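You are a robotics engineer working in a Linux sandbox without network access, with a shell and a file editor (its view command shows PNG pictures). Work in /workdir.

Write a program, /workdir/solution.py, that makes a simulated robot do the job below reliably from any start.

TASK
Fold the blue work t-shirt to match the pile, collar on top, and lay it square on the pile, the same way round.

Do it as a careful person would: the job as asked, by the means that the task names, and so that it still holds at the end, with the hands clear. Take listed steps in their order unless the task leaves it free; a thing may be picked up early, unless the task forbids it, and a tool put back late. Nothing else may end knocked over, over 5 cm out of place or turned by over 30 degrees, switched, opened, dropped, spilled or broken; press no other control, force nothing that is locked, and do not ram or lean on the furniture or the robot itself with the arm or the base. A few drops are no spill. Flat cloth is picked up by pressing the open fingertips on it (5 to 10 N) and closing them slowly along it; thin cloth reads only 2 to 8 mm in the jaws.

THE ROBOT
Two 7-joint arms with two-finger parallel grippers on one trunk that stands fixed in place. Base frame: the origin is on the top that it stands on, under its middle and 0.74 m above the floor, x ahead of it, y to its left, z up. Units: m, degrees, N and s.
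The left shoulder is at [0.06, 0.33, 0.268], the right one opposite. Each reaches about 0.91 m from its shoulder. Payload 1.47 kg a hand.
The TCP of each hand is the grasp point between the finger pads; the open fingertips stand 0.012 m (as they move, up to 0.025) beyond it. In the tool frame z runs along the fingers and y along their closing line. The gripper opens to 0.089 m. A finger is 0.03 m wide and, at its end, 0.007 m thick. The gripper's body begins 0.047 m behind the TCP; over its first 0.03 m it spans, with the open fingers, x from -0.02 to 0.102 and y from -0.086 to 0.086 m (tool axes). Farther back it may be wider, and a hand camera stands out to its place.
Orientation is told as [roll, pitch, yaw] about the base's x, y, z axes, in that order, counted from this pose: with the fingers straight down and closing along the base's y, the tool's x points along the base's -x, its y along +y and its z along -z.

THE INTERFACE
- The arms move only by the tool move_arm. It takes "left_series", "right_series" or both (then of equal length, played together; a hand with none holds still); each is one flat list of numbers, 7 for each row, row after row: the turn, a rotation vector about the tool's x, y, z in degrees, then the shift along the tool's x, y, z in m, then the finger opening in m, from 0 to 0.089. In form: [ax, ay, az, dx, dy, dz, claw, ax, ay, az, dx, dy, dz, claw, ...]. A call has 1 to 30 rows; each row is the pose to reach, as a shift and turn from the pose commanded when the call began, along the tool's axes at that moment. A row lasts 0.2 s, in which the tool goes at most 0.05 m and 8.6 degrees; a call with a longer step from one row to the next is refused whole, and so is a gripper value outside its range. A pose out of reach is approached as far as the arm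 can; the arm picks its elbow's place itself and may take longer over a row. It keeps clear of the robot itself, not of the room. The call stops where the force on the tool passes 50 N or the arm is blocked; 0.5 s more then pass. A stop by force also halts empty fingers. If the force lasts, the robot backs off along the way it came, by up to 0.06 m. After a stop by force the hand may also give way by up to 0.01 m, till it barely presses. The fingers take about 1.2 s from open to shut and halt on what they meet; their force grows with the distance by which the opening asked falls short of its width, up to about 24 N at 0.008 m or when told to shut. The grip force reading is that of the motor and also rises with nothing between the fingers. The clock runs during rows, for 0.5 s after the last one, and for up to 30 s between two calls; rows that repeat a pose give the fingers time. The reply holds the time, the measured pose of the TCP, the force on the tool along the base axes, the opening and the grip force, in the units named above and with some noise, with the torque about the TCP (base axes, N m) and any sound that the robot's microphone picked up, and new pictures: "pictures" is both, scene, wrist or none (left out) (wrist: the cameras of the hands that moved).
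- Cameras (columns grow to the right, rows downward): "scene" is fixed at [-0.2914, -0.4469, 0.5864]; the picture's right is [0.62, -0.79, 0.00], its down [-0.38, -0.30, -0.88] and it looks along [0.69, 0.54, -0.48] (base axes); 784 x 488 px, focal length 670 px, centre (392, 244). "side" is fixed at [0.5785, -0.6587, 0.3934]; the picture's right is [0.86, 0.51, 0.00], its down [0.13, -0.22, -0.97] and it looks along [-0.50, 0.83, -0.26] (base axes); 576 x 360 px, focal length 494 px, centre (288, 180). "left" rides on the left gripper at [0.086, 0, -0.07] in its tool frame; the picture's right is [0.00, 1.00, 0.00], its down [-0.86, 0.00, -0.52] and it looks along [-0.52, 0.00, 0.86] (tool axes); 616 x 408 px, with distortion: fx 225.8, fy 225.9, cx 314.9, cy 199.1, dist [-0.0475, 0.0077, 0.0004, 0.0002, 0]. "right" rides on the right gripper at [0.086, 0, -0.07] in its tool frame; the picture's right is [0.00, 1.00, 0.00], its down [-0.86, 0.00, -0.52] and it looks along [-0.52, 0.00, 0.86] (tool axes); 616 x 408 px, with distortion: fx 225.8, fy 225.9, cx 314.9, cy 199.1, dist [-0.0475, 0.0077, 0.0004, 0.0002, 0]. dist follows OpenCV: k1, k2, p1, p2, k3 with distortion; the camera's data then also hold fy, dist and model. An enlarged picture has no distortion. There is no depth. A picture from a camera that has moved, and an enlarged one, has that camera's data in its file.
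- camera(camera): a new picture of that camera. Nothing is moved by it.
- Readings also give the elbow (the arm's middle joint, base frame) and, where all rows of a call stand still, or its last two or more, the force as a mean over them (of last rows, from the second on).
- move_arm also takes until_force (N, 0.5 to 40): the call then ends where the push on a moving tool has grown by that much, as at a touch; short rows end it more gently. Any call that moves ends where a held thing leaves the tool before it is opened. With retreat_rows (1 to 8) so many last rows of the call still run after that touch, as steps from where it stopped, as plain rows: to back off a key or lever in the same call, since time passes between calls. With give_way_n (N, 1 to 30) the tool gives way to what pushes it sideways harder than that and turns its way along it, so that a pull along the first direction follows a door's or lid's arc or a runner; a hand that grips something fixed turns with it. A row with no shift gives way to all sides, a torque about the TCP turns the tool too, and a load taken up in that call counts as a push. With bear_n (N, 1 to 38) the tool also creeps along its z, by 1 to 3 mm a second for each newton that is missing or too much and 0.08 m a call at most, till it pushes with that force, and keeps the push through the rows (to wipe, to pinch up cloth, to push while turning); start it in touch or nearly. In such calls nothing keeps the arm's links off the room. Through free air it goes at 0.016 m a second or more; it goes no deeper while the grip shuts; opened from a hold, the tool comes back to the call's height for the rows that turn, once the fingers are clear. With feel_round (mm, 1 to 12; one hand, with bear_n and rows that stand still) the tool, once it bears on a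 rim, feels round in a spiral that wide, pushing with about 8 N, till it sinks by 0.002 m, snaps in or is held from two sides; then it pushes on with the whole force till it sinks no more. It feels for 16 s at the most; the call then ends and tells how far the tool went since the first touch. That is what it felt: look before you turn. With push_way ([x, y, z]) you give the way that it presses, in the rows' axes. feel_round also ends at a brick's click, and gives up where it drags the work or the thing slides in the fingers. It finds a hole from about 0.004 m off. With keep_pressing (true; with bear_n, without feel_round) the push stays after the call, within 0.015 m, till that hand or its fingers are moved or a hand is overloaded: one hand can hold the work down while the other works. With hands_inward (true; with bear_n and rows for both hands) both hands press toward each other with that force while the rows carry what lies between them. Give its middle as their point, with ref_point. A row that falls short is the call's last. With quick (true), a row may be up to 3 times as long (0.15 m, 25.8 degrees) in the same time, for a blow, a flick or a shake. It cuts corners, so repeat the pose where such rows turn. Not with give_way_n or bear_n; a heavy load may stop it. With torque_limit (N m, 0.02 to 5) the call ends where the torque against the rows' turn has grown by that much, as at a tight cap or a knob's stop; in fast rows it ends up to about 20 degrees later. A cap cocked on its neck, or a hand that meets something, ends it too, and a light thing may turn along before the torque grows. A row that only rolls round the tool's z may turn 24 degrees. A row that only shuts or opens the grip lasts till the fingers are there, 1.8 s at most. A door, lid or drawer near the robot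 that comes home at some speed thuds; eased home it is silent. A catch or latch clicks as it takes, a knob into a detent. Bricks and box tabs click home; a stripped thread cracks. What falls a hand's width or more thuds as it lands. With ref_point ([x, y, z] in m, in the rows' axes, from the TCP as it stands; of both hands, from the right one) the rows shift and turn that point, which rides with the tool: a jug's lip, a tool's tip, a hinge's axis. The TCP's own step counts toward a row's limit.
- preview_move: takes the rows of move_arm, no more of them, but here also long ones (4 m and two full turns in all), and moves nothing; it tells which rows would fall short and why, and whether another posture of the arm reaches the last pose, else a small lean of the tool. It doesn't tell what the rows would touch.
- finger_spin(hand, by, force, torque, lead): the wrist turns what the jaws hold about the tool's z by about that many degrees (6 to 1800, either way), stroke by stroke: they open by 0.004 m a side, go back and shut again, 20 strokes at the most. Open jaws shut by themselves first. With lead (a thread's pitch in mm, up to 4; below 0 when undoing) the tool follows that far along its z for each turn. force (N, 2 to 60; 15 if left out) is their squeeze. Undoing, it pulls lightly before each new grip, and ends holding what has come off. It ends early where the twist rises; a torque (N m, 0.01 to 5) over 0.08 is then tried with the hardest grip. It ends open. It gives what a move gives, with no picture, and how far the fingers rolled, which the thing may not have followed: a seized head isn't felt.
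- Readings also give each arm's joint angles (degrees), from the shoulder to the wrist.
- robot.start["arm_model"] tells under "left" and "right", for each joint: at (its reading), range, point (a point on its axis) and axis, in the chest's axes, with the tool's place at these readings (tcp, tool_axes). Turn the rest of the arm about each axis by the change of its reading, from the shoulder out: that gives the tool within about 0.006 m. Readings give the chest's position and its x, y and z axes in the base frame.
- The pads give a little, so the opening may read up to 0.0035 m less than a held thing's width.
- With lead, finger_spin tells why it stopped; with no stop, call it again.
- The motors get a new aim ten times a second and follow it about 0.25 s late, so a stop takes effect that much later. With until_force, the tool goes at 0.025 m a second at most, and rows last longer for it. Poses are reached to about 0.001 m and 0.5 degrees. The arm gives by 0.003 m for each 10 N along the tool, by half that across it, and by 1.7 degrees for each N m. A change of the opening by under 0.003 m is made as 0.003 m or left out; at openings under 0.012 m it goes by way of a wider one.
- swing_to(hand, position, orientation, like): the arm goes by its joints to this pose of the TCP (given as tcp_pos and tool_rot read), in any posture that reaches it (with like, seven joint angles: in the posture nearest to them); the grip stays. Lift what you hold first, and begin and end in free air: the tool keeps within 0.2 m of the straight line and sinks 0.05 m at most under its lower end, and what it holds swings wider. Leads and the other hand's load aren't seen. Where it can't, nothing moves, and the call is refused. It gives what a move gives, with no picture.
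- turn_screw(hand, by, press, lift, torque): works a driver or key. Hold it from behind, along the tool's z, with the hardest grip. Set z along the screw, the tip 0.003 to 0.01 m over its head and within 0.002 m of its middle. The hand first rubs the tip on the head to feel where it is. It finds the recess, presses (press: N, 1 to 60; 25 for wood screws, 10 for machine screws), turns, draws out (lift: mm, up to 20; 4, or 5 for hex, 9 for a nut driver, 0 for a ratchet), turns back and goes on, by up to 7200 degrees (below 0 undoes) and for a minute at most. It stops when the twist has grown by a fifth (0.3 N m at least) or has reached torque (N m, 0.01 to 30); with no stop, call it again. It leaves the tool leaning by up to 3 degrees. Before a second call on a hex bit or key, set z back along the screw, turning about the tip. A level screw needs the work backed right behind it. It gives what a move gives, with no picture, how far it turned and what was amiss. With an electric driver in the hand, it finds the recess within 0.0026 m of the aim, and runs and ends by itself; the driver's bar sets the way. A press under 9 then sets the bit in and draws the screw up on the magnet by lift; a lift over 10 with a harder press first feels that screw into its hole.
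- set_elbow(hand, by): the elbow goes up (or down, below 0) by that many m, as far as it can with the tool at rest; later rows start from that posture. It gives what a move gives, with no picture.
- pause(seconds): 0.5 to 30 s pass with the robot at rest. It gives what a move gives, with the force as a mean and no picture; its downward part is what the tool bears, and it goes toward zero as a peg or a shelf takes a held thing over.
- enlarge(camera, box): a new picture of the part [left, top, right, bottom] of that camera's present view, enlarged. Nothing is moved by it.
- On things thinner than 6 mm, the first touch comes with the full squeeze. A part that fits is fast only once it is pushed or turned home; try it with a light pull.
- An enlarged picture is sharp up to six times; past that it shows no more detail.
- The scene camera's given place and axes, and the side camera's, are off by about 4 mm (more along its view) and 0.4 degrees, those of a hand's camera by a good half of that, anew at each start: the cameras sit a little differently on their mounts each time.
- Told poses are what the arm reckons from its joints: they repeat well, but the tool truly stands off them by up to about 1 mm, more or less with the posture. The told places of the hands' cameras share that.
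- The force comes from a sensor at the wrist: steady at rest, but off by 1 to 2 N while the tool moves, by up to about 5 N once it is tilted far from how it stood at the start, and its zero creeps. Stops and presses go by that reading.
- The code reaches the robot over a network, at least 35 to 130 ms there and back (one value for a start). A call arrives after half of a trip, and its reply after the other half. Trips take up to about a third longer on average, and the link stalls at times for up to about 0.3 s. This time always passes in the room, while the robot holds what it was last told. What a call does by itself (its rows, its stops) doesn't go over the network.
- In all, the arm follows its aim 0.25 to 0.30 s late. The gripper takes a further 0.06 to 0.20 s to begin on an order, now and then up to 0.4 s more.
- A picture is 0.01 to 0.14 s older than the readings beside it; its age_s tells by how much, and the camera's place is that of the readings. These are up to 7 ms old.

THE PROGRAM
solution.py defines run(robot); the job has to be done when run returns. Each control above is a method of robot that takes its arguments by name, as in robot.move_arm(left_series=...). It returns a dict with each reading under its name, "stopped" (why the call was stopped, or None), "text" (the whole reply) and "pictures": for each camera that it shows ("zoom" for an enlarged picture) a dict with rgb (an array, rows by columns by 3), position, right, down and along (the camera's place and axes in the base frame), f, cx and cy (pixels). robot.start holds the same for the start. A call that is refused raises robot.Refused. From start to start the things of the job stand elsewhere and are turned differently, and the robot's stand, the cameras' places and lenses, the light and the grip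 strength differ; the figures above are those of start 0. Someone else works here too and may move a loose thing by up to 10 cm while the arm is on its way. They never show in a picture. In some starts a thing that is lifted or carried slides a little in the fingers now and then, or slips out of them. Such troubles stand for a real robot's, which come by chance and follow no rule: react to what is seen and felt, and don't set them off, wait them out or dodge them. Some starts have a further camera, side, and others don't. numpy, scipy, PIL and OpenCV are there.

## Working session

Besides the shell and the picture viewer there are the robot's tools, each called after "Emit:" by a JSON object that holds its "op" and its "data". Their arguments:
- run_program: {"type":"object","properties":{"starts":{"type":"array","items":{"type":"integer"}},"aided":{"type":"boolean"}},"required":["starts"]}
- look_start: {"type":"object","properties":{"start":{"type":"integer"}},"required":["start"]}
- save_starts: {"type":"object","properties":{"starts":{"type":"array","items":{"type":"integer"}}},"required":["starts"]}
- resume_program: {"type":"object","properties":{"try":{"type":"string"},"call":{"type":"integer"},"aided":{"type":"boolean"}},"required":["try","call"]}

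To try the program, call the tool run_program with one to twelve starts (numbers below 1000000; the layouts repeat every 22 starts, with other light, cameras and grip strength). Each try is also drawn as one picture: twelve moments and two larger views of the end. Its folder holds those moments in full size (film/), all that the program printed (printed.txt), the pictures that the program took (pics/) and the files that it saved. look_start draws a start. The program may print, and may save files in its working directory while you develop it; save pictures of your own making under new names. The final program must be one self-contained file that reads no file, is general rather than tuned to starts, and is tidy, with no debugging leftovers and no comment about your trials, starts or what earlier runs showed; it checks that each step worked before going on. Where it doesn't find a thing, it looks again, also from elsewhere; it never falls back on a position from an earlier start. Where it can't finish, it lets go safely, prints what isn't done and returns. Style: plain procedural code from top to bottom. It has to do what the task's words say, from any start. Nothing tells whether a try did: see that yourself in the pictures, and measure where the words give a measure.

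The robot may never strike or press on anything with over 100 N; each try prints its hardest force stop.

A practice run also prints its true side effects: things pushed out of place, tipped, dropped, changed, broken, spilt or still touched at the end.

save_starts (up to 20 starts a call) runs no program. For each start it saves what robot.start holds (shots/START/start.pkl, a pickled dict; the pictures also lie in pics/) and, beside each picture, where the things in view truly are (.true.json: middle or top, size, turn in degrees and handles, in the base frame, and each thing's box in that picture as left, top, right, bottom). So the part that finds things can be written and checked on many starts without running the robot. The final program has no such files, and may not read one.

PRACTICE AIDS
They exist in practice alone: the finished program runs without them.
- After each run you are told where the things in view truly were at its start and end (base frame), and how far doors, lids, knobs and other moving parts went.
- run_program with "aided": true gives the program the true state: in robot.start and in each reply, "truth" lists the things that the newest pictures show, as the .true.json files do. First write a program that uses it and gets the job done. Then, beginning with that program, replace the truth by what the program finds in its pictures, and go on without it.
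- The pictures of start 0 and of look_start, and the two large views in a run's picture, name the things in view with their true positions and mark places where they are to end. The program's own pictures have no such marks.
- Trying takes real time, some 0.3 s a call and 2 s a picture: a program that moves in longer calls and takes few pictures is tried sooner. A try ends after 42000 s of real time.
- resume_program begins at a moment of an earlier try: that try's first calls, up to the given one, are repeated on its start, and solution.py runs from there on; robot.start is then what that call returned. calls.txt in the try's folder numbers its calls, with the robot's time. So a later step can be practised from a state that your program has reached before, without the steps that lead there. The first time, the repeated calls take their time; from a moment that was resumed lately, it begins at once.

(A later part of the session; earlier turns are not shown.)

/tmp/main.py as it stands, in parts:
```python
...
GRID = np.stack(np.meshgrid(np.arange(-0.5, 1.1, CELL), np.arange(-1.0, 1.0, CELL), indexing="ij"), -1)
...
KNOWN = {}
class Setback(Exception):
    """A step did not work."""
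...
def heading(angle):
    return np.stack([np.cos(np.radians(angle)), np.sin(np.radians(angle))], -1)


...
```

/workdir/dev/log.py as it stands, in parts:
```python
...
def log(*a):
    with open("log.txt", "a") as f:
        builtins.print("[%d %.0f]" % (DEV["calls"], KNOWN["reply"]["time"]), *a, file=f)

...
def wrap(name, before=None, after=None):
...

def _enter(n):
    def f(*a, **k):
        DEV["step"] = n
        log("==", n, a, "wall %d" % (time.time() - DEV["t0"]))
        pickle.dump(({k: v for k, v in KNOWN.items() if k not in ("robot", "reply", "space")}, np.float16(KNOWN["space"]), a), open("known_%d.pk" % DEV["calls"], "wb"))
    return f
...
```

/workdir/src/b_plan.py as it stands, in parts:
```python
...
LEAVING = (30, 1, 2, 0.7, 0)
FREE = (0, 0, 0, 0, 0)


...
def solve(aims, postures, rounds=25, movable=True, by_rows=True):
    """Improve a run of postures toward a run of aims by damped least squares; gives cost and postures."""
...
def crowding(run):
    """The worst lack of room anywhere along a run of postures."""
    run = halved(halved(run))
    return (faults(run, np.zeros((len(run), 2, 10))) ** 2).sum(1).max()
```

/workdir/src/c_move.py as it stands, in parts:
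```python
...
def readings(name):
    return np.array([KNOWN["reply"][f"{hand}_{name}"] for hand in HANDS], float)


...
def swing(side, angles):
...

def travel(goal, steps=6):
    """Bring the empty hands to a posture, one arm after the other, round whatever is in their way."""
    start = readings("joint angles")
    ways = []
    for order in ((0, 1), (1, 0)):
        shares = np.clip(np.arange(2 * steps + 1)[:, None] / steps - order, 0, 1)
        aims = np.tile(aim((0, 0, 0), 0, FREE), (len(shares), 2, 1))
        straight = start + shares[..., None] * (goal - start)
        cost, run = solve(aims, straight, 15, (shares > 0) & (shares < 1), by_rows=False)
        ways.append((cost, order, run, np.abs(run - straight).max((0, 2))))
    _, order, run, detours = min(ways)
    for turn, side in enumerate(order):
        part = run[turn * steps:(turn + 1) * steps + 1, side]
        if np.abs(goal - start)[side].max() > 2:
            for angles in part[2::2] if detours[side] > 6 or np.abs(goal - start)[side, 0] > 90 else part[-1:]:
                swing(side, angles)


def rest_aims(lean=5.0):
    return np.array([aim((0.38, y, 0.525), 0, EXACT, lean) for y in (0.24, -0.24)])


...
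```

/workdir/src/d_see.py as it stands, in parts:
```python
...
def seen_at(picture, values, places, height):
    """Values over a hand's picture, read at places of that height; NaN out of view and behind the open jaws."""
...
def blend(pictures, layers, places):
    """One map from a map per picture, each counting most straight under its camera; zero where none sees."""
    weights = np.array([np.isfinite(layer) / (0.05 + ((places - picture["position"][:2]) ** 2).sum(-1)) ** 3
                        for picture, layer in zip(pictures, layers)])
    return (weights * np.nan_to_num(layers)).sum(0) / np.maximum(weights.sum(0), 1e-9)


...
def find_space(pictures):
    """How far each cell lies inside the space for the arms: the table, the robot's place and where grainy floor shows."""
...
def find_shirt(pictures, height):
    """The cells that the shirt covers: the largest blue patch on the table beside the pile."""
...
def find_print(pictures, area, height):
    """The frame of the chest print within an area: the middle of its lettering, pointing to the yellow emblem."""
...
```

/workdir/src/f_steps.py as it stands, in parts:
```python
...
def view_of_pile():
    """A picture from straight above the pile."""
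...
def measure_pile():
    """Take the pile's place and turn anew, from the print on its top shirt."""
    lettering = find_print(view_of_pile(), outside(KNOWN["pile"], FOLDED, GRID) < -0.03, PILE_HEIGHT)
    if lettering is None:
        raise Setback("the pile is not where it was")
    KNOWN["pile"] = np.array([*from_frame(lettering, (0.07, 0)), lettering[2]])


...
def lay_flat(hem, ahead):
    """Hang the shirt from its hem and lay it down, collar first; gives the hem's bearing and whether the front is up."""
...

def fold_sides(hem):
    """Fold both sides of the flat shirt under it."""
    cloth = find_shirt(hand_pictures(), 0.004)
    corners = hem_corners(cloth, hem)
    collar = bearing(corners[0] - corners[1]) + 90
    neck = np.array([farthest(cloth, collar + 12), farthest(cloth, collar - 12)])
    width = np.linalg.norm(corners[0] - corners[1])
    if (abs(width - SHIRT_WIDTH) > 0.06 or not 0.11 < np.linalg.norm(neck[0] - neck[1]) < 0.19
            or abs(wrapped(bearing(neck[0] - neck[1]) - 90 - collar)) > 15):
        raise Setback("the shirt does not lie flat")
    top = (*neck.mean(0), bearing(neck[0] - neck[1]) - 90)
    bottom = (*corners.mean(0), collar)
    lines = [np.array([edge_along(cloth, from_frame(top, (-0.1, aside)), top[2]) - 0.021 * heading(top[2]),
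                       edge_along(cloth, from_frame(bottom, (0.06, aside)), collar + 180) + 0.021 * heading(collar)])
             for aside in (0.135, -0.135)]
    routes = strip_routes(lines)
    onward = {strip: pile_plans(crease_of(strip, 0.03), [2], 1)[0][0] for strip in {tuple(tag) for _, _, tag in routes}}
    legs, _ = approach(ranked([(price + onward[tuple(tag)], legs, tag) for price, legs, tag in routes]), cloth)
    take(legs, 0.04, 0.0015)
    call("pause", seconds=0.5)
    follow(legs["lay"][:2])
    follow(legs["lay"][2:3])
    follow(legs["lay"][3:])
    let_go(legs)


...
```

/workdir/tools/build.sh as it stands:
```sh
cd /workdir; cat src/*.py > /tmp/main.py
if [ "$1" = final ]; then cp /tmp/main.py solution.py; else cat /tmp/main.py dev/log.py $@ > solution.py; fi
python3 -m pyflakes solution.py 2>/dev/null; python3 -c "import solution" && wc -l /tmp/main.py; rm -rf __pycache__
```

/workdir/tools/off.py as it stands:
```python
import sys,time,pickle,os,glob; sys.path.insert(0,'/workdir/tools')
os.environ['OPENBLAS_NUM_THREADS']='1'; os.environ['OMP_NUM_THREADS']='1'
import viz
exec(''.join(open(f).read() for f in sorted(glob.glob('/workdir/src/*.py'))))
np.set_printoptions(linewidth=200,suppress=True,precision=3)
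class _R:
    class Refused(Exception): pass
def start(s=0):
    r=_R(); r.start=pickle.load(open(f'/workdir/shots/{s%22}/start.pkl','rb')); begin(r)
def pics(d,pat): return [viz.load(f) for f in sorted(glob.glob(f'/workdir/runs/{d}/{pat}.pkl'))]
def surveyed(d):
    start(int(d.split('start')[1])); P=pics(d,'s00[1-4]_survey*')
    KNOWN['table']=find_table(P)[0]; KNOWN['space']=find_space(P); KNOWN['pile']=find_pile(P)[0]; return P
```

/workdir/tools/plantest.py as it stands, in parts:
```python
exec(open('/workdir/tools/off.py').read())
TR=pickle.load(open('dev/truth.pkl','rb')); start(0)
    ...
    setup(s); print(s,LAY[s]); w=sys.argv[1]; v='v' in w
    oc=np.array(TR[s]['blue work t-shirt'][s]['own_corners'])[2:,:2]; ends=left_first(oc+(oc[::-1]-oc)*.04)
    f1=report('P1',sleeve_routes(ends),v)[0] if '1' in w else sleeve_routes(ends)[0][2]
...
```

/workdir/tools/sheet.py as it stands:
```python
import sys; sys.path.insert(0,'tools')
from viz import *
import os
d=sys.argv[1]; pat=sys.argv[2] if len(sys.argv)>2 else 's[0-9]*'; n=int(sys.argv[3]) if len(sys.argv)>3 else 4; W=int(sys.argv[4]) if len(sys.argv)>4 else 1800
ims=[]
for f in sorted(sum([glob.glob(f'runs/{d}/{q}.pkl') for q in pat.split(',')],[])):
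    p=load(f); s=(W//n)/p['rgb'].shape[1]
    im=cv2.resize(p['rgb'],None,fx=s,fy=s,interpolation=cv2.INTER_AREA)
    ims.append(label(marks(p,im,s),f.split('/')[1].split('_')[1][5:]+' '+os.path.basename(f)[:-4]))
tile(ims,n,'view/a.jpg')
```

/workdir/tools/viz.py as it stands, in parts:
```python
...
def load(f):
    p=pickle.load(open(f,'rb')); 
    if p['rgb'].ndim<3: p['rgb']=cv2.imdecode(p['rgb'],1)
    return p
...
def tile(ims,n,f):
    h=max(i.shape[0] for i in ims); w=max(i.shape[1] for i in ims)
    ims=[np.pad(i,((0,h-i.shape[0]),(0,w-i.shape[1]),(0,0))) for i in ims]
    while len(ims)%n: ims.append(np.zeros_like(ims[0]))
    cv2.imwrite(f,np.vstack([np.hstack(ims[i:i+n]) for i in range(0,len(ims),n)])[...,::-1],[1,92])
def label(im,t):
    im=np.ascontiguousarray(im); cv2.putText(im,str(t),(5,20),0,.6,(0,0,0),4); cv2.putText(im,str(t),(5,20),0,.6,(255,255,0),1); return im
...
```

View /workdir/view/b.jpg

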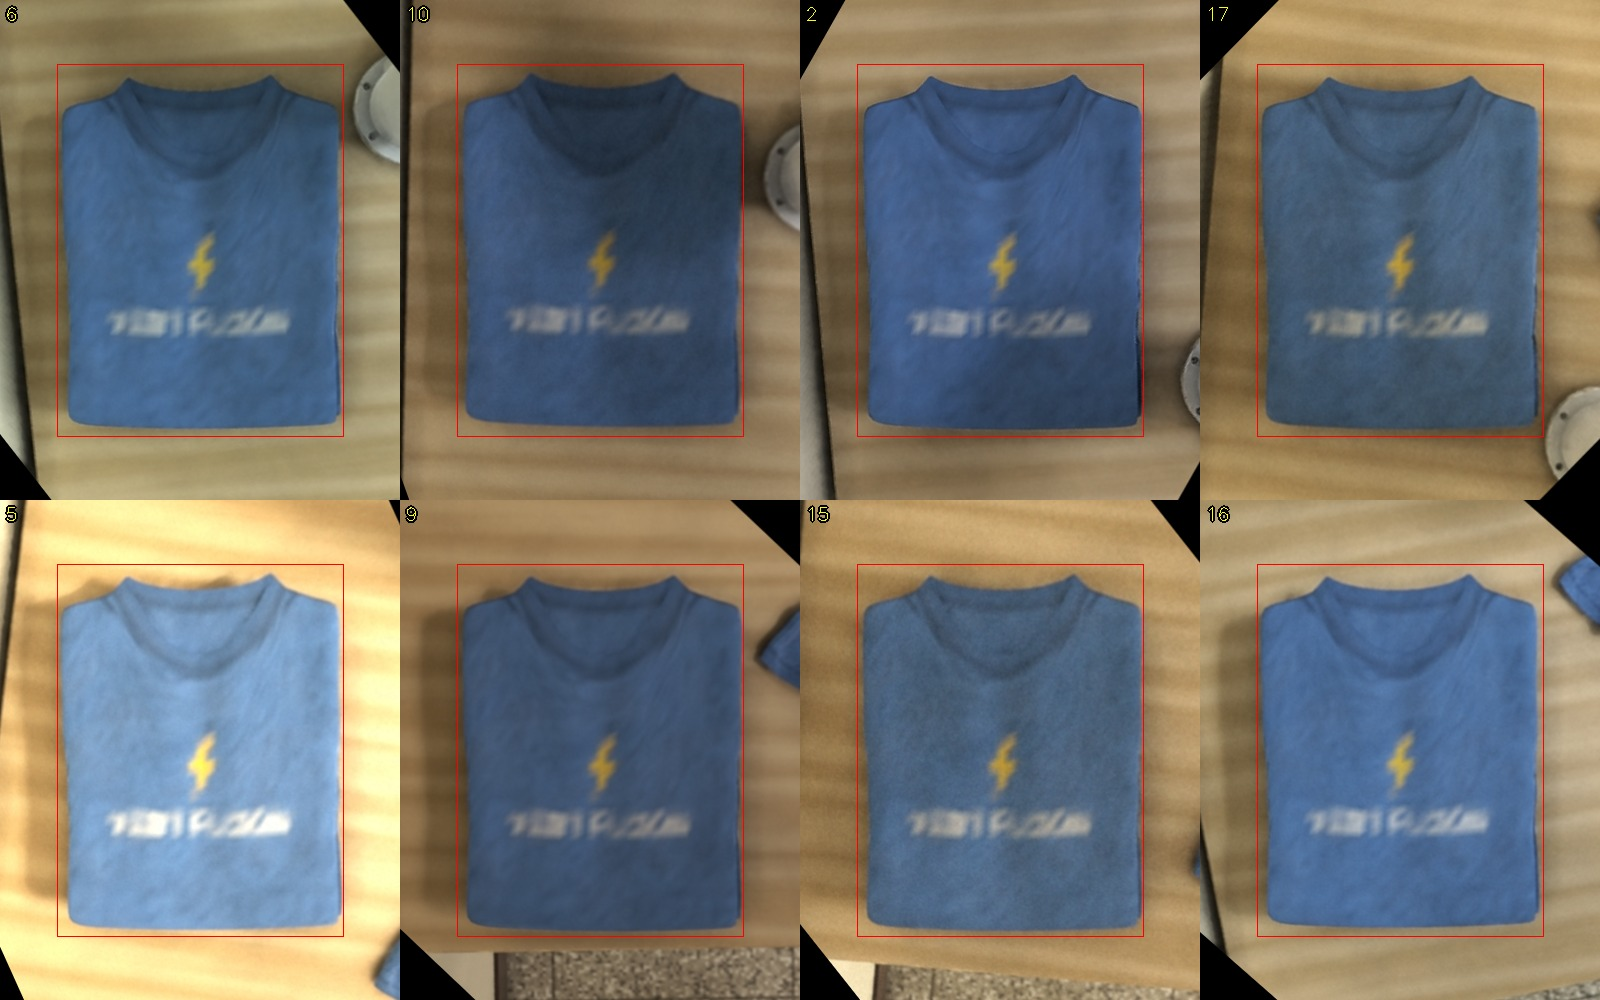

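```bash
cd /workdir && python3 - <<'E'
s=open('src/c_move.py').read()
a=s.index('def travel'); b=s.index('def rest_aims')
s=s[:a]+'''def way_to(goal, order, steps=6):
    """The swings that bring the arms to a posture, one arm after the other, round whatever is in their way."""
    start = readings("joint angles")
    shares = np.clip(np.arange(2 * steps + 1)[:, None] / steps - order, 0, 1)
    straight = start + shares[..., None] * (goal - start)
    cost, run = solve(np.zeros((len(shares), 2, 10)), straight, 15, (shares > 0) & (shares < 1), by_rows=False)
    swings = []
    for turn, side in enumerate(order):
        detour, change = np.abs(run - straight)[:, side].max(), np.abs(goal - start)[side]
        stride = 1 if detour > 15 else 2 if detour > 4 or change[0] > 90 else steps
        if change.max() > 2:
            swings += [(side, angles) for angles in run[turn * steps + stride:(turn + 1) * steps + 1:stride, side]]
    return cost + crowding(run), swings


def travel(goal):
    """Bring the empty hands to a posture, by the best way that the robot accepts."""
    for choice in (0, 1):
        _, swings = sorted((way_to(goal, order) for order in ((0, 1), (1, 0))), key=lambda way: way[0])[choice]
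        try:
            for side, angles in swings:
                swing(side, angles)
            return
        except KNOWN["robot"].Refused:
            continue
    raise Setback("the arms find no way")


'''+s[b:]
open('src/c_move.py','w').write(s)
s=open('src/b_plan.py').read()
s=s.replace('FREE = (0, 0, 0, 0, 0)\n','')
open('src/b_plan.py','w').write(s)
s=open('src/f_steps.py').read()
s=s.replace('(0.07, 0)','(0.072, 0)')
s=s.replace('''    lettering = find_print(view_of_pile(), outside''','''    pictures = view_of_pile()
    KNOWN["space"] = np.maximum(KNOWN["space"], find_space(pictures))
    lettering = find_print(pictures, outside''')
s=s.replace('''    fold_sides(hem)
    lay''','''    if not front_up:
        hem, front_up = lay_flat(hem, 180 if heading(KNOWN["pile"][2])[0] < 0 else 0)
    fold_sides(hem)
    lay''')
open('src/f_steps.py','w').write(s)
s=open('dev/log.py').read()
s=s.replace('''def _enter(n):''','''wrap("way_to", after=lambda r, *a, **k: r[0] > 15 and log("  way", a[1], round(r[0]), len(r[1])))

def _enter(n):''')
open('dev/log.py','w').write(s)
E
bash tools/build.sh && python3 tools/fake.py 3 | cut -c1-160 | tail -30
```

```text
893 /tmp/main.py
[31 0] == lay_flat (np.float64(165.0), 0) wall 23
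[33 0]   hem_corners [[0.183 0.192] [0.247 0.637]]
[33 0]  plans 12 6.6s [14, 16, 17, 30] [  0.148   0.278 -10.   ]
[36 0]   shortfall 0.0
[39 0]  at [0.266 0.612 0.008] [0.209 0.211 0.008] err [0. 0.] dq [22. 13.] w [40. 40.] F [0. 0.]
[40 0]  pinched [0.266 0.612 0.008] [0.209 0.211 0.008] [7. 7.]
[41 0]  at [0.203 0.487 0.71 ] [0.128 0.063 0.71 ] err [0. 0.] dq [92. 48.] w [7. 7.] F [0. 0.]
[45 0]  at [0.441 0.445 0.41 ] [0.367 0.021 0.41 ] err [0. 0.] dq [54. 30.] w [7. 7.] F [0. 0.]
[50 0]  at [0.318 0.466 0.285] [0.244 0.043 0.285] err [0. 0.] dq [41. 30.] w [7. 7.] F [0. 0.]
[53 0]  at [0.535 0.428 0.02 ] [0.46  0.005 0.02 ] err [0. 0.] dq [42. 32.] w [7. 7.] F [0. 0.]
[57 0]  at [0.536 0.428 0.118] [0.461 0.005 0.119] err [0. 0.] dq [40. 32.] w [35. 35.] F [0. 0.]
[60 0]    -> lay_flat (np.float64(-10.0), True)
[60 0] == fold_sides (np.float64(-10.0),) wall 34
[62 0]   hem_corners [[0.397 0.512] [0.304 0.023]]
[62 0] Traceback (most recent call last):
  File "/workdir/solution.py", line 972, in run
    globals().get("experiment", _run)(robot)
    ~~~~~~~~~~~~~~~~~~~~~~~~~~~~~~~~~^^^^^^^
  File "/workdir/solution.py", line 891, in run
    fold_sides(hem)
    ~~~~~~~~~~^^^^^
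  File "/workdir/solution.py", line 937, in g
    t = time.process_time(); r = f(*a, **k); DEV["dt"] = time.process_time() - t
                                 ~^^^^^^^^^
  File "/workdir/solution.py", line 829, in fold_sides
    raise Setback("the shirt does not lie flat")
solution.Setback: the shirt does not lie flat

[62 0] END wall 35
```

Emit:
{"op": "run_program", "data": {"starts": [7,0,3,1,15,11], "aided": true}}

```text
start 7: the program ran to its end; ended at 67 s after 27 calls; force stops 1, the hardest at 67 N; side effects: work tee is still touched; picture: runs/017_start7/film.png
truly, at the start (base frame, m): blue work t-shirt middle [0.222, 0.047, 0.019], its own corners (two of the hem, then the upper outer ends) [[0.221, 0.281, 0.002], [0.236, -0.181, 0.002], [0.296, -0.239, 0.013], [0.207, 0.347, 0.017]], the middle of its top edge [0.305, 0.033, 0.038], 30% lying open
truly, at the end (base frame, m): blue work t-shirt middle [0.465, 0.089, 0.089], its own corners (two of the hem, then the upper outer ends) [[0.25, 0.318, 0.001], [0.249, -0.152, 0.002], [0.537, -0.204, 0.259], [0.53, 0.385, 0.24]], the middle of its top edge [0.582, 0.092, 0.066], 50% lying open; folded work t-shirt middle [0.224, 0.579, 0.049], turned -88.0 degrees; folded work t-shirt middle [0.233, 0.577, 0.029], turned -87.0 degrees; folded work t-shirt middle [0.239, 0.581, 0.009], turned -90.0 degrees

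start 0: the program ran to its end; ended at 231 s after 108 calls; force stops 0; side effects: none; picture: runs/017_start0/film.png
truly, at the start (base frame, m): blue work t-shirt middle [0.246, -0.046, 0.019], its own corners (two of the hem, then the upper outer ends) [[0.33, -0.265, 0.002], [0.164, 0.165, 0.001], [0.09, 0.211, 0.021], [0.361, -0.33, 0.013]], the middle of its top edge [0.156, -0.067, 0.015], 30% lying open
truly, at the end (base frame, m): blue work t-shirt middle [0.32, -0.132, 0.008], its own corners (two of the hem, then the upper outer ends) [[0.373, 0.157, 0.007], [0.269, 0.198, 0.013], [0.326, -0.298, 0.008], [0.244, -0.281, 0.004]], the middle of its top edge [0.341, -0.437, 0.002], 53% lying open

start 3: the program ran to its end; ended at 250 s after 116 calls; force stops 0; side effects: none; picture: runs/017_start3/film.png
truly, at the start (base frame, m): blue work t-shirt middle [0.293, 0.327, 0.019], its own corners (two of the hem, then the upper outer ends) [[0.279, 0.09, 0.002], [0.301, 0.55, 0.002], [0.243, 0.627, 0.018], [0.28, 0.023, 0.012]], the middle of its top edge [0.209, 0.361, 0.034], 30% lying open; folded work t-shirt middle [0.362, -0.247, 0.049], turned 95.0 degrees; folded work t-shirt middle [0.353, -0.249, 0.029], turned 96.0 degrees; folded work t-shirt middle [0.347, -0.253, 0.009], turned 93.0 degrees
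truly, at the end (base frame, m): blue work t-shirt middle [0.393, -0.258, 0.078], its own corners (two of the hem, then the upper outer ends) [[0.298, -0.406, 0.05], [0.264, -0.219, 0.06], [0.319, -0.285, 0.074], [0.279, -0.263, 0.069]], the middle of its top edge [0.224, -0.254, 0.061], 27% lying open

start 1: the program ran to its end; ended at 180 s after 88 calls; force stops 0; side effects: none; picture: runs/017_start1/film.png
truly, at the start (base frame, m): blue work t-shirt middle [0.218, 0.029, 0.022], its own corners (two of the hem, then the upper outer ends) [[0.403, -0.118, 0.002], [0.044, 0.171, 0.002], [-0.056, 0.157, 0.02], [0.461, -0.167, 0.009]], the middle of its top edge [0.208, 0.021, 0.047], 28% lying open; folded work t-shirt middle [0.596, -0.427, 0.049], turned 127.0 degrees; folded work t-shirt middle [0.58, -0.424, 0.029], turned 129.0 degrees; folded work t-shirt middle [0.58, -0.432, 0.009], turned 126.0 degrees
truly, at the end (base frame, m): blue work t-shirt middle [0.35, -0.088, 0.012], its own corners (two of the hem, then the upper outer ends) [[0.516, -0.234, 0.006], [0.356, 0.149, 0.015], [0.194, 0.095, 0.021], [0.379, -0.35, 0.007]], the middle of its top edge [0.216, -0.123, 0.002], 41% lying open; folded work t-shirt middle [0.596, -0.427, 0.049], turned 127.0 degrees; folded work t-shirt middle [0.58, -0.424, 0.029], turned 129.0 degrees; folded work t-shirt middle [0.58, -0.432, 0.009], turned 126.0 degrees

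start 15: the program ran to its end; ended at 250 s after 133 calls; force stops 0; side effects: none; picture: runs/017_start15/film.png
truly, at the start (base frame, m): blue work t-shirt middle [0.209, 0.049, 0.02], its own corners (two of the hem, then the upper outer ends) [[0.403, -0.088, 0.002], [0.021, 0.173, 0.002], [-0.078, 0.17, 0.024], [0.463, -0.129, 0.013]], the middle of its top edge [0.186, 0.021, 0.041], 29% lying open; folded work t-shirt middle [0.558, -0.352, 0.049], turned 140.0 degrees; folded work t-shirt middle [0.553, -0.36, 0.029], turned 141.0 degrees; folded work t-shirt middle [0.551, -0.366, 0.009], turned 138.0 degrees
truly, at the end (base frame, m): blue work t-shirt middle [0.278, -0.047, 0.011], its own corners (two of the hem, then the upper outer ends) [[0.186, -0.316, 0.007], [0.06, 0.134, 0.007], [0.269, 0.189, 0.001], [0.325, -0.243, 0.003]], the middle of its top edge [0.47, -0.005, 0.002], 47% lying open; folded work t-shirt middle [0.558, -0.352, 0.049], turned 140.0 degrees; folded work t-shirt middle [0.553, -0.36, 0.029], turned 141.0 degrees; folded work t-shirt middle [0.551, -0.366, 0.009], turned 138.0 degrees

start 11: the program ran to its end; ended at 215 s after 116 calls; force stops 0; side effects: none; picture: runs/017_start11/film.png
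truly, at the start (base frame, m): blue work t-shirt middle [0.277, 0.023, 0.019], its own corners (two of the hem, then the upper outer ends) [[0.437, -0.15, 0.002], [0.125, 0.192, 0.001], [0.034, 0.2, 0.019], [0.487, -0.193, 0.016]], the middle of its top edge [0.2, -0.002, 0.041], 29% lying open; folded work t-shirt middle [0.582, -0.392, 0.049], turned 129.0 degrees; folded work t-shirt middle [0.567, -0.39, 0.029], turned 130.0 degrees; folded work t-shirt middle [0.566, -0.397, 0.009], turned 127.0 degrees
truly, at the end (base frame, m): blue work t-shirt middle [0.312, 0.072, 0.01], its own corners (two of the hem, then the upper outer ends) [[0.416, -0.21, 0.002], [0.603, -0.106, 0.002], [0.165, 0.188, 0.005], [0.295, 0.219, 0.009]], the middle of its top edge [0.112, 0.279, 0.004], 47% lying open
```

```bash
cd /workdir && cat > tools/logs.sh <<'E'
for d in /workdir/runs/$1; do echo "=== $(basename $d)"; grep -v "^ \|^$\|every row is\|shortfall 0.0$\|Traceback\|find_table\|find_pile\|-> .* None" $d/log.txt | sed 's/np.float64//g; s/np.int64//g; s/array//g; s/  */ /g; s/\b0\././g' | grep -v "${2:-NOTHING}" | cut -c1-230; done
E
bash tools/logs.sh '017*'; python3 tools/sheet.py '017_start7' '*open_hem*' 3 1500
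```

```text
=== 017_start0
[0 0] == survey () wall 0
[5 10] at [.38 .24 .524] [ .379 -.24 .526] err [.001 .001] dq [6. 5.] w [88.8 88.8] F [. .]
[7 10] way (0, 1) 73 4
[7 10] way (1, 0) 290 4
[12 23] find_print [ .258 -.593 177.155]
[13 26] == open_hem () wall 42
[15 26] far_ends [[ .116 .208] [ .368 -.309]]
[15 26] plans 18 8.0s [28, 29, 29, 29] ((180, 180), ([ .448, -.118, 180. ]))
[20 48] !! preview_move right hand would fall short row 11, 12 (row 11: the arm would meet the robot's body; short by .005 m and .0 degrees; another posture of the arm reaches the last pose)
[20 48] shortfall .005
[23 51] at [.115 .208 .008] [ .368 -.308 .008] err [. .001] dq [4. 1.] w [45.1 45.1] F [. 1.]
[24 55] pinched [.115 .208 .008] [ .369 -.308 .003] [5.3 4.1]
[25 60] at [.496 .169 .559] [ .496 -.405 .557] err [.002 .003] dq [9. 3.] w [5.3 3.6] F [1. 1.]
[29 67] at [.176 .125 .081] [ .178 -.357 .08 ] err [.003 .001] dq [1. 3.] w [5.3 3.6] F [. .]
[33 70] at [.178 .121 .177] [ .181 -.36 .177] err [.001 . ] dq [1. 2.] w [35.3 34.3] F [. 1.]
[38 79] -> open_hem 360.0
[38 79] == lay_flat ((360.0), 0) wall 1012
[40 79] hem_corners [[ .501 .111] [ .496 -.321]]
[40 79] plans 4 4.2s [24, 25, 26, 28] [.106 .002 . ]
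[46 97] at [.478 .089 .008] [ .475 -.298 .008] err [. .001] dq [1. 3.] w [40.3 40.1] F [. .]
[47 104] pinched [.48 .088 .004] [ .477 -.298 .004] [4.8 2.4]
[48 109] at [.125 .215 .707] [ .125 -.21 .708] err [.003 .004] dq [1. 7.] w [4.3 2.4] F [2. 2.]
[52 114] at [.366 .217 .413] [ .366 -.213 .412] err [.003 .002] dq [1. 9.] w [4.3 1.9] F [2. 2.]
[57 117] at [.241 .217 .284] [ .241 -.213 .284] err [.001 .001] dq [1. 8.] w [4.3 1.9] F [2. 1.]
[60 120] at [.46 .216 .019] [ .46 -.212 .019] err [.002 .002] dq [ 1. 10.] w [4.3 1.9] F [1. 1.]
[64 123] at [.462 .216 .118] [ .461 -.213 .119] err [.001 .001] dq [ . 10.] w [35.3 34.8] F [. 1.]
[67 132] -> lay_flat ((.0), True)
[67 132] == fold_sides ((.0),) wall 1877
[69 132] hem_corners [[ .468 .263] [ .487 -.164]]
[69 132] plans 24 5.1s [46, 46, 50, 50] [ .328 -.106 270. ]
[75 165] at [.469 .185 .008] [.188 .144 .008] err [.001 .002] dq [1. 1.] w [40.1 39.6] F [1. .]
[76 173] pinched [.471 .184 .004] [.188 .147 .004] [6.5 3.6]
[77 178] at [.249 .197 .507] [ .251 -.412 .506] err [.003 .004] dq [2. .] w [4.8 3.6] F [3. 3.]
[81 182] at [.481 .198 .275] [ .481 -.41 .276] err [.002 .001] dq [3. 1.] w [4.8 3.6] F [2. 3.]
[84 184] at [.34 .2 .15] [ .34 -.41 .15] err [.001 .001] dq [3. 1.] w [4.8 3.6] F [2. 3.]
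[87 186] at [.211 .198 .016] [ .211 -.41 .016] err [.001 .001] dq [3. 3.] w [4.8 3.6] F [3. 2.]
[91 188] at [.213 .197 .11 ] [ .214 -.412 .11 ] err [.001 .001] dq [1. 2.] w [34.8 34.3] F [1. .]
[96 199] == lay_on_pile () wall 2837
[98 203] find_print [ .258 -.593 177.119]
[101 207] find_print [ .341 -.197 -90.575]
[101 207] plans 16 14.9s [15, 22, 22, 28, 35, 42] ((0), 0)
[101 207] way (1, 0) 27 6
[105 228] REFUSED swing_to right [129. -52. -82. 128. -50. 74. 75.] it found no way there; nothing moved
[108 231] REFUSED swing_to right [129. -52. -82. 128. -50. 74. 75.] it found no way there; nothing moved
<run_path>.Setback: the arms find no way
[108 231] END wall 2889
=== 017_start1
[0 0] == survey () wall 0
[5 10] at [.38 .241 .525] [ .38 -.24 .525] err [.001 . ] dq [5. 5.] w [88.8 88.8] F [. .]
[7 10] way (0, 1) 257 6
[7 10] way (1, 0) 305 6
[14 24] find_print [ .652 -.383 -143.031]
[15 28] == open_hem () wall 46
[17 28] far_ends [[-.028 .166] [ .45 -.144]]
[17 28] plans 18 7.5s [17, 17, 17, 21] ((0, -90), ([ .208, -.1 , 30. ]))
[17 28] way (0, 1) 28 7
[17 28] way (1, 0) 28 7
[28 56] at [-.027 .166 .008] [ .45 -.144 .008] err [.001 . ] dq [2. .] w [45.3 45.3] F [1. .]
[29 64] pinched [-.028 .165 .008] [ .452 -.144 .003] [4.4 4.4]
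[30 69] at [.02 .12 .558] [ .307 -.372 .557] err [.003 .003] dq [2. 1.] w [3.9 4.4] F [1. 1.]
[34 76] at [.32 .244 .079] [ .563 -.174 .08 ] err [.002 .002] dq [2. 1.] w [3.9 3.9] F [1. 1.]
[38 79] at [.323 .242 .18 ] [ .562 -.173 .179] err [.001 . ] dq [2. 1.] w [35.2 35.2] F [1. .]
[38 79] way (0, 1) 59 7
[38 79] way (1, 0) 60 7
[46 92] -> open_hem 210.0
[46 92] == lay_flat ((210.0), 0) wall 1154
[48 92] hem_corners [[ .281 -.289] [ .075 .118]]
[48 92] plans 12 6.9s [20, 20, 20, 23] [ .124 -.148 20. ]
[48 92] way (0, 1) 25 7
[48 92] way (1, 0) 25 7
[59 117] at [.106 .108 .008] [ .29 -.26 .008] err [.001 .001] dq [4. 4.] w [39.6 39.6] F [. 1.]
[60 124] pinched [.106 .106 .004] [ .291 -.259 .003] [2.8 2.8]
[61 129] at [.069 .06 .707] [ .218 -.342 .709] err [.003 .004] dq [6. 3.] w [2.8 2.8] F [2. 2.]
[65 133] at [.294 .143 .409] [ .443 -.263 .411] err [.001 .002] dq [3. 5.] w [2.8 2.8] F [2. 2.]
[70 136] at [.178 .101 .285] [ .324 -.303 .285] err [.001 .001] dq [3. 5.] w [2.8 2.8] F [1. 2.]
[73 139] at [.385 .174 .02 ] [ .531 -.229 .02 ] err [.001 .001] dq [5. 4.] w [2.8 2.8] F [2. 1.]
[77 142] at [.384 .174 .118] [ .531 -.228 .119] err [.001 .001] dq [4. 5.] w [34.7 34.7] F [. .]
[82 154] -> lay_flat ((20.0), True)
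[82 154] == fold_sides ((20.0),) wall 2007
[84 154] hem_corners [[ .402 .167] [ .549 -.241]]
[84 154] plans 16 6.4s [52, 55, 63, 75] [ .328 -.01 125. ]
[84 154] way (1, 0) 25 4
[85 154] REFUSED swing_to left [ 84. 33. -19. 86. 11. 60. -96.] it found no way there; nothing moved
[85 154] way (1, 0) 25 4
[88 180] REFUSED swing_to left [ 61. 10. -11. 90. 6. 83. -61.] it found no way there; nothing moved
<run_path>.Setback: the arms find no way
[88 180] END wall 2061
=== 017_start11
[0 0] == survey () wall 0
[5 10] at [.379 .24 .524] [ .379 -.24 .525] err [.001 .001] dq [4. 6.] w [88.8 88.8] F [. .]
[7 10] way (0, 1) 310 6
[7 10] way (1, 0) 269 6
[14 24] find_print [ .64 -.349 -141.658]
[15 26] == open_hem () wall 46
[17 26] far_ends [[ .059 .203] [ .484 -.171]]
[17 26] plans 18 8.1s [22, 23, 23, 25] ((0, -90), ([ .19 , -.082, 30. ]))
[17 26] way (0, 1) 25 7
[17 26] way (1, 0) 25 7
[28 54] at [.059 .203 .009] [ .484 -.172 .008] err [.001 .001] dq [ 2. 10.] w [44.9 44.9] F [4. .]
[29 58] pinched [.06 .202 .01 ] [ .485 -.171 .004] [5. 3.6]
[30 62] at [.007 .138 .558] [ .29 -.352 .559] err [.002 .002] dq [ . 10.] w [4.3 3.6] F [1. 1.]
[34 70] at [.303 .26 .079] [ .544 -.155 .08 ] err [.001 . ] dq [2. 1.] w [4.3 3.6] F [. 1.]
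[38 72] at [.305 .261 .179] [ .544 -.154 .178] err [.001 .001] dq [2. 1.] w [34.3 34.3] F [. 1.]
[38 72] way (0, 1) 77 7
[38 72] way (1, 0) 78 7
[46 85] -> open_hem 210.0
[46 85] == lay_flat ((210.0), 0) wall 966
[48 85] hem_corners [[ .264 -.281] [ .051 .124]]
[48 85] plans 8 5.7s [23, 24, 25, 28] [ .184 -.148 40. ]
[48 85] way (0, 1) 18 7
[48 85] way (1, 0) 18 7
[59 109] at [.083 .114 .008] [ .274 -.25 .007] err [.002 .001] dq [. 3.] w [39.6 39.6] F [. 1.]
[60 116] pinched [.082 .114 .006] [ .274 -.249 .003] [3.3 2.6]
[61 121] at [.057 .029 .708] [ .338 -.303 .707] err [.003 .004] dq [3. 3.] w [2.3 2.3] F [2. 3.]
[65 126] at [.244 .183 .41 ] [ .521 -.145 .412] err [.002 .002] dq [1. 4.] w [2.3 2.3] F [1. 1.]
[70 128] at [.149 .104 .285] [ .427 -.225 .284] err [.001 .002] dq [1. 4.] w [2.3 2.3] F [1. 1.]
[73 132] at [.318 .245 .02 ] [ .594 -.086 .02 ] err [.001 .001] dq [4. 2.] w [2.3 2.3] F [1. 1.]
[77 136] at [.319 .243 .116] [ .595 -.084 .118] err [.001 .002] dq [3. 1.] w [34.3 34.3] F [. .]
[82 148] -> lay_flat ((40.0), True)
[82 148] == fold_sides ((40.0),) wall 1803
[84 148] hem_corners [[ .332 .241] [ .611 -.08 ]]
[84 148] plans 16 6.2s [54, 55, 67, 67] [ .334 .032 130. ]
[84 148] way (1, 0) 583 4
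[90 175] at [.183 .011 .008] [.37 .172 .008] err [. .001] dq [5. 1.] w [39.6 40.3] F [. .]
[91 183] pinched [.184 .01 .003] [.371 .173 .003] [4.3 3.3]
[92 188] at [.2 .316 .508] [ .588 -.15 .506] err [.004 .004] dq [5. 1.] w [4.3 2.6] F [4. 4.]
[96 191] at [.019 .168 .277] [ .415 -.302 .275] err [.003 .003] dq [6. 1.] w [4.3 2.6] F [2. 2.]
[99 193] at [.128 .258 .149] [ .522 -.209 .149] err [.001 .001] dq [5. 1.] w [4.3 2.6] F [1. 2.]
[102 195] at [.228 .341 .017] [ .621 -.125 .017] err [.001 .002] dq [6. 1.] w [4.3 2.6] F [5. 2.]
[106 200] at [.23 .341 .108] [ .621 -.126 .114] err [.002 .001] dq [6. 1.] w [35.3 34.7] F [1. 1.]
[111 208] == lay_on_pile () wall 2777
[113 211] find_print [ .64 -.349 -141.509]
[116 215] find_print None
<run_path>.Setback: the front of the folded shirt is not on top
[116 215] END wall 2789
=== 017_start15
[0 0] == survey () wall 0
[5 10] at [.38 .24 .524] [ .38 -.24 .525] err [.001 . ] dq [6. 5.] w [88.9 88.9] F [. .]
[7 10] way (0, 1) 270 6
[7 10] way (1, 0) 316 6
[14 24] find_print [ .605 -.296 -130.384]
[15 27] == open_hem () wall 49
[17 27] far_ends [[-.053 .18 ] [ .452 -.103]]
[17 27] plans 18 7.5s [41, 41, 41, 149] ((0, -90), ([ .142, -.07 , 25. ]))
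[17 27] way (0, 1) 52 7
[17 27] way (1, 0) 52 7
[28 54] at [-.054 .18 .008] [ .453 -.103 .008] err [. .] dq [2. 1.] w [45.1 45.5] F [. .]
[29 58] pinched [-.054 .179 .006] [ .454 -.103 .004] [5.3 3.5]
[30 62] at [-.024 .171 .558] [ .219 -.355 .557] err [.003 .003] dq [. 1.] w [4.4 3.3] F [1. 1.]
[34 69] at [.286 .262 .081] [ .487 -.174 .079] err [.001 .002] dq [11. 1.] w [4.4 3.3] F [1. 1.]
[38 72] at [.286 .261 .179] [ .489 -.173 .18 ] err [.001 . ] dq [8. 2.] w [34.3 35.2] F [. .]
[38 72] way (0, 1) 23 7
[38 72] way (1, 0) 23 7
[46 85] -> open_hem 205.0
[46 85] == lay_flat ((205.0), 0) wall 1042
[48 85] hem_corners [[ .204 -.284] [ .009 .127]]
[48 85] plans 4 4.5s [55, 82, 85, 91] [ .166 -.124 45. ]
[48 85] way (0, 1) 42 7
[48 85] way (1, 0) 41 7
[59 108] at [.039 .116 .009] [ .215 -.254 .008] err [. .] dq [3. 5.] w [40.5 39.6] F [1. .]
[60 116] pinched [.039 .116 .005] [ .215 -.253 .007] [4. 2.4]
[61 121] at [.025 .039 .708] [ .333 -.263 .707] err [.003 .003] dq [8. 5.] w [3.3 2.4] F [2. 2.]
[65 125] at [.196 .213 .409] [ .503 -.092 .41 ] err [.002 .002] dq [15. 6.] w [3.3 2.4] F [2. 2.]
[70 127] at [.11 .123 .285] [ .413 -.182 .286] err [.001 .002] dq [14. 6.] w [3.3 2.4] F [2. 1.]
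[73 130] at [.265 .279 .02 ] [ .569 -.024 .02 ] err [. .001] dq [20. 3.] w [3.3 2.4] F [1. 1.]
[77 133] at [.266 .277 .115] [ .569 -.025 .119] err [.001 .001] dq [16. 3.] w [35.2 35.2] F [. 1.]
[77 133] way (1, 0) 25 2
[80 143] -> lay_flat ((45.0), False)
[80 143] == lay_flat ((45.0), 180) wall 1904
[82 143] hem_corners [[.253 .297] [.583 .001]]
[82 143] plans 8 5.0s [51, 52, 56, 128] [ .472 .044 200. ]
[88 160] at [.255 .265 .009] [ .551 -.001 .009] err [.001 .001] dq [1. 1.] w [40. 39.6] F [2. 1.]
[89 168] pinched [.257 .264 .008] [.552 .001 .006] [4. 4.4]
[90 173] at [.383 .239 .706] [ .528 -.162 .708] err [.003 .003] dq [6. 3.] w [4. 4.] F [3. 4.]
[94 177] at [.156 .159 .41 ] [ .3 -.246 .408] err [.003 .003] dq [6. 2.] w [4. 4.] F [2. 3.]
[99 179] at [.271 .2 .286] [ .419 -.204 .285] err [.001 .001] dq [7. 1.] w [4. 4.] F [3. 3.]
[102 182] at [.064 .123 .019] [ .214 -.279 .02 ] err [.002 .003] dq [11. 1.] w [4. 4.] F [2. 2.]
[106 185] at [.047 .136 .132] [ .215 -.279 .116] err [.001 .001] dq [6. 1.] w [34.8 35.2] F [. .]
[106 185] way (0, 1) 76 7
[106 185] way (1, 0) 265 7
[114 198] -> lay_flat ((200.0), False)
[114 198] == fold_sides ((200.0),) wall 2845
[116 198] hem_corners [[ .185 -.304] [ .063 .134]]
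[116 198] plans 16 6.2s [61, 61, 61, 90] [ .286 .038 310. ]
[119 228] !! preview_move left hand would fall short row 11, 12 (row 11: the arm would meet the robot's body; short by .146 m and 22.0 degrees; another posture of the arm reaches the last pose)
[119 228] shortfall .146
[122 233] !! preview_move left hand would fall short row 11, 12 (row 11: the arm would meet the robot's body; short by .147 m and 23.0 degrees; another posture of the arm reaches the last pose)
[122 233] shortfall .147
[125 243] !! preview_move left hand would fall short row 11, 12 (row 11: the arm would meet the robot's body; short by .14 m and 22.0 degrees; another posture of the arm reaches the last pose)
[125 243] shortfall .14
[125 243] way (0, 1) 2742 12
[125 243] way (1, 0) 1901 12
[131 248] REFUSED swing_to right [ 18. -41. 19. 161. 15. 77. 8.] it found no way there; nothing moved
[131 248] way (0, 1) 761 9
[131 248] way (1, 0) 1902 12
[133 250] REFUSED swing_to right [ 34. -15. -7. 146. 14. 75. 7.] it found no way there; nothing moved
<run_path>.Setback: the arms find no way
[133 250] END wall 2923
=== 017_start3
[0 0] == survey () wall 0
[5 9] at [.38 .239 .525] [ .38 -.24 .525] err [.001 . ] dq [4. 4.] w [88.9 88.9] F [1. 1.]
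[7 9] way (0, 1) 59 4
[7 9] way (1, 0) 32 4
[12 21] find_print [ .435 -.243 -175.107]
[13 24] == open_hem () wall 47
[15 24] far_ends [[.267 .612] [.294 .048]]
[15 24] plans 18 6.4s [6, 6, 7, 7] ((180, 0), ([ .178, .344, -15. ]))
[21 46] at [.267 .612 .008] [.295 .048 .008] err [. .001] dq [4. 1.] w [44.5 45.5] F [. .]
[22 51] pinched [.267 .613 .003] [.294 .05 .003] [4.7 4.4]
[23 55] at [.206 .631 .557] [.057 .086 .556] err [.005 .004] dq [5. 3.] w [4.7 4.4] F [1. 1.]
[27 62] at [.5 .506 .079] [.377 .044 .08 ] err [.001 .002] dq [1. 2.] w [4.7 3.9] F [1. .]
[31 65] at [.502 .507 .179] [.377 .043 .18 ] err [. .001] dq [1. 1.] w [34.8 35.1] F [1. .]
[34 73] -> open_hem 165.0
[34 73] == lay_flat ((165.0), 0) wall 1014
[36 73] hem_corners [[.117 .124] [.223 .563]]
[36 73] plans 12 5.0s [15, 18, 20, 28] [ .16 .302 -5. ]
[42 90] at [.24 .536 .008] [.145 .141 .008] err [.001 . ] dq [1. 1.] w [40.3 40. ] F [. 1.]
[43 98] pinched [.24 .536 .003] [.145 .142 .003] [2.9 3.9]
[44 102] at [.197 .516 .708] [.16 .089 .707] err [.002 .004] dq [2. .] w [2.9 3.9] F [2. 3.]
[48 107] at [.439 .495 .41 ] [.399 .065 .409] err [.002 .002] dq [3. 3.] w [2.3 3.9] F [2. 2.]
[53 109] at [.312 .505 .284] [.275 .076 .285] err [.001 .001] dq [1. 2.] w [2.3 3.9] F [1. 2.]
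[56 112] at [.533 .485 .02 ] [.496 .058 .021] err [.001 .002] dq [1. 3.] w [2.3 3.9] F [2. 2.]
[60 115] at [.533 .485 .118] [.495 .057 .118] err [.001 .002] dq [1. 2.] w [34.3 35.1] F [. 1.]
[63 124] -> lay_flat ((-5.0), True)
[63 124] == fold_sides ((-5.0),) wall 1817
[65 124] hem_corners [[.535 .492] [.516 .07 ]]
[65 124] plans 32 8.4s [33, 33, 35, 35] [ .316 .302 -115. ]
[71 160] at [.513 .146 .008] [.273 .119 .008] err [.001 .001] dq [1. 2.] w [40.3 40. ] F [. .]
[72 164] pinched [.514 .146 .005] [.273 .121 .003] [3.6 3.6]
[73 169] at [.514 .546 .506] [ .258 -.007 .507] err [.004 .003] dq [1. 4.] w [3.1 3.6] F [3. 4.]
[77 173] at [.307 .645 .275] [.05 .09 .276] err [.002 .002] dq [2. 5.] w [3.1 3.6] F [4. 4.]
[80 175] at [.435 .581 .149] [.175 .031 .15 ] err [.003 .001] dq [3. 6.] w [3.1 3.6] F [3. 3.]
[83 177] at [.553 .529 .016] [ .294 -.025 .015] err [.001 .001] dq [2. 2.] w [3.1 3.6] F [4. 4.]
[87 180] at [.552 .529 .113] [ .294 -.024 .114] err [.001 .001] dq [1. 4.] w [35.1 34.8] F [1. .]
[90 188] == lay_on_pile () wall 2553
[92 190] find_print [ .435 -.243 -175.237]
[95 194] find_print [ .286 .206 -117.108]
[95 194] plans 16 13.4s [11, 11, 14, 19, 19, 22] ((0), 0)
[101 217] at [.249 .347 .007] [.39 .282 .008] err [.001 .001] dq [1. 1.] w [69.9 69.9] F [1. .]
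[102 222] pinched [.249 .346 .008] [.391 .284 .006] [7.3 7.3]
[103 229] at [ .176 -.188 .433] [ .189 -.339 .432] err [.003 .003] dq [6. 1.] w [6.5 6.5] F [3. 1.]
[107 235] at [ .511 -.16 .091] [ .522 -.31 .089] err [.001 .002] dq [1. 1.] w [6.5 6.5] F [1. 1.]
[111 239] at [ .511 -.16 .19 ] [ .525 -.312 .188] err [.001 .001] dq [2. 1.] w [34.3 34.3] F [1. .]
[116 250] END wall 3368
=== 017_start7
[0 0] == survey () wall 0
[5 11] at [.38 .241 .525] [ .38 -.24 .525] err [.001 . ] dq [4. 6.] w [88.7 88.7] F [1. 1.]
[7 11] way (0, 1) 292 4
[7 11] way (1, 0) 182 4
[12 23] find_print [.154 .577 1.371]
[13 27] == open_hem () wall 39
[15 27] far_ends [[ .201 .327] [ .278 -.235]]
[15 27] plans 18 6.9s [12, 12, 12, 13] ((-90, -90), ([.298, .092, . ]))
[21 48] at [.2 .327 .008] [ .279 -.235 .008] err [.001 . ] dq [1. 1.] w [45.2 45.6] F [1. 1.]
[22 56] pinched [.201 .327 .008] [ .28 -.234 .003] [4.4 4.1]
[23 61] at [.249 .374 .557] [ .25 -.191 .557] err [.003 .004] dq [1. 1.] w [4.1 4.1] F [1. 2.]
[27 67] STOPPED move_arm stopped in row 14 (right hand): the force on the tool passed its limit at 67 N (the readings are from after the stop); the commanded pose is now the measured one
<run_path>.Setback: a move was stopped: stopped in row 14 (right hand): the force on the tool passed its limit at 67 N (the readings are from after the stop); the commanded pose is now the measured one
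[27 67] END wall 947
```

```bash
cd /workdir && cat > tools/tops.py <<'E'
# one row per run: blended top views at each look
exec(open('/workdir/tools/off.py').read())
rows=[]; res=float(sys.argv[2]) if len(sys.argv)>2 else .003; pat=sys.argv[3] if len(sys.argv)>3 else ''
for d in sorted(sum([glob.glob('runs/'+p) for p in sys.argv[1].split(',')],[])):
    fs=[f for f in sorted(glob.glob(d+'/s*T.pkl')) if 'survey' not in f and re.search(pat,f)]; ims=[]
    for f,g in zip(fs,fs[1:]):
        if 'leftT' in f and 'rightT' in g:
            P=[viz.load(f),viz.load(g)]; KNOWN.update(P[0]['known'])
            try: c=GRID[find_shirt(P,.006)]; c=(c.min(0)+c.max(0))/2
            except Setback: c=np.array([.3,0])
            U=np.stack(np.meshgrid(np.arange(.38,-.38,-res),np.arange(.45,-.45,-res),indexing='ij'),-1)+c
            im=np.dstack([blend(P,[seen_at(p,p['rgb'][...,k]*1.,U,.006) for p in P],U) for k in range(3)])
            im=np.uint8(np.clip(255*(im/255)**.8,0,255)).copy()
            for t in P[0]['truth'] or P[1]['truth'] or []:
                if t['name'].startswith('blue'):
                    for k,Q in enumerate(t['own_corners']+[t['neck']]):
                        q=np.int32((c+[.38,.45]-Q[:2])/res)[::-1]; cv2.circle(im,q,2,(255,0,0),-1); cv2.putText(im,'0123N'[k],q+[3,0],0,.4,(255,0,0),1)
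            ims.append(viz.label(im,d.split('start')[1]+' '+os.path.basename(f)[1:-10]))
    rows.append(ims)
n=int(sys.argv[4]) if len(sys.argv)>4 else 0
if n: viz.tile(sum(rows,[]),n,'view/b.jpg')
else:
    n=max(map(len,rows)); viz.tile(sum([r+[np.zeros((1,1,3),np.uint8)]*(n-len(r)) for r in rows],[]),n,'view/b.jpg')
E
python3 tools/tops.py '017*' .0027
```

```text
(no output)
```

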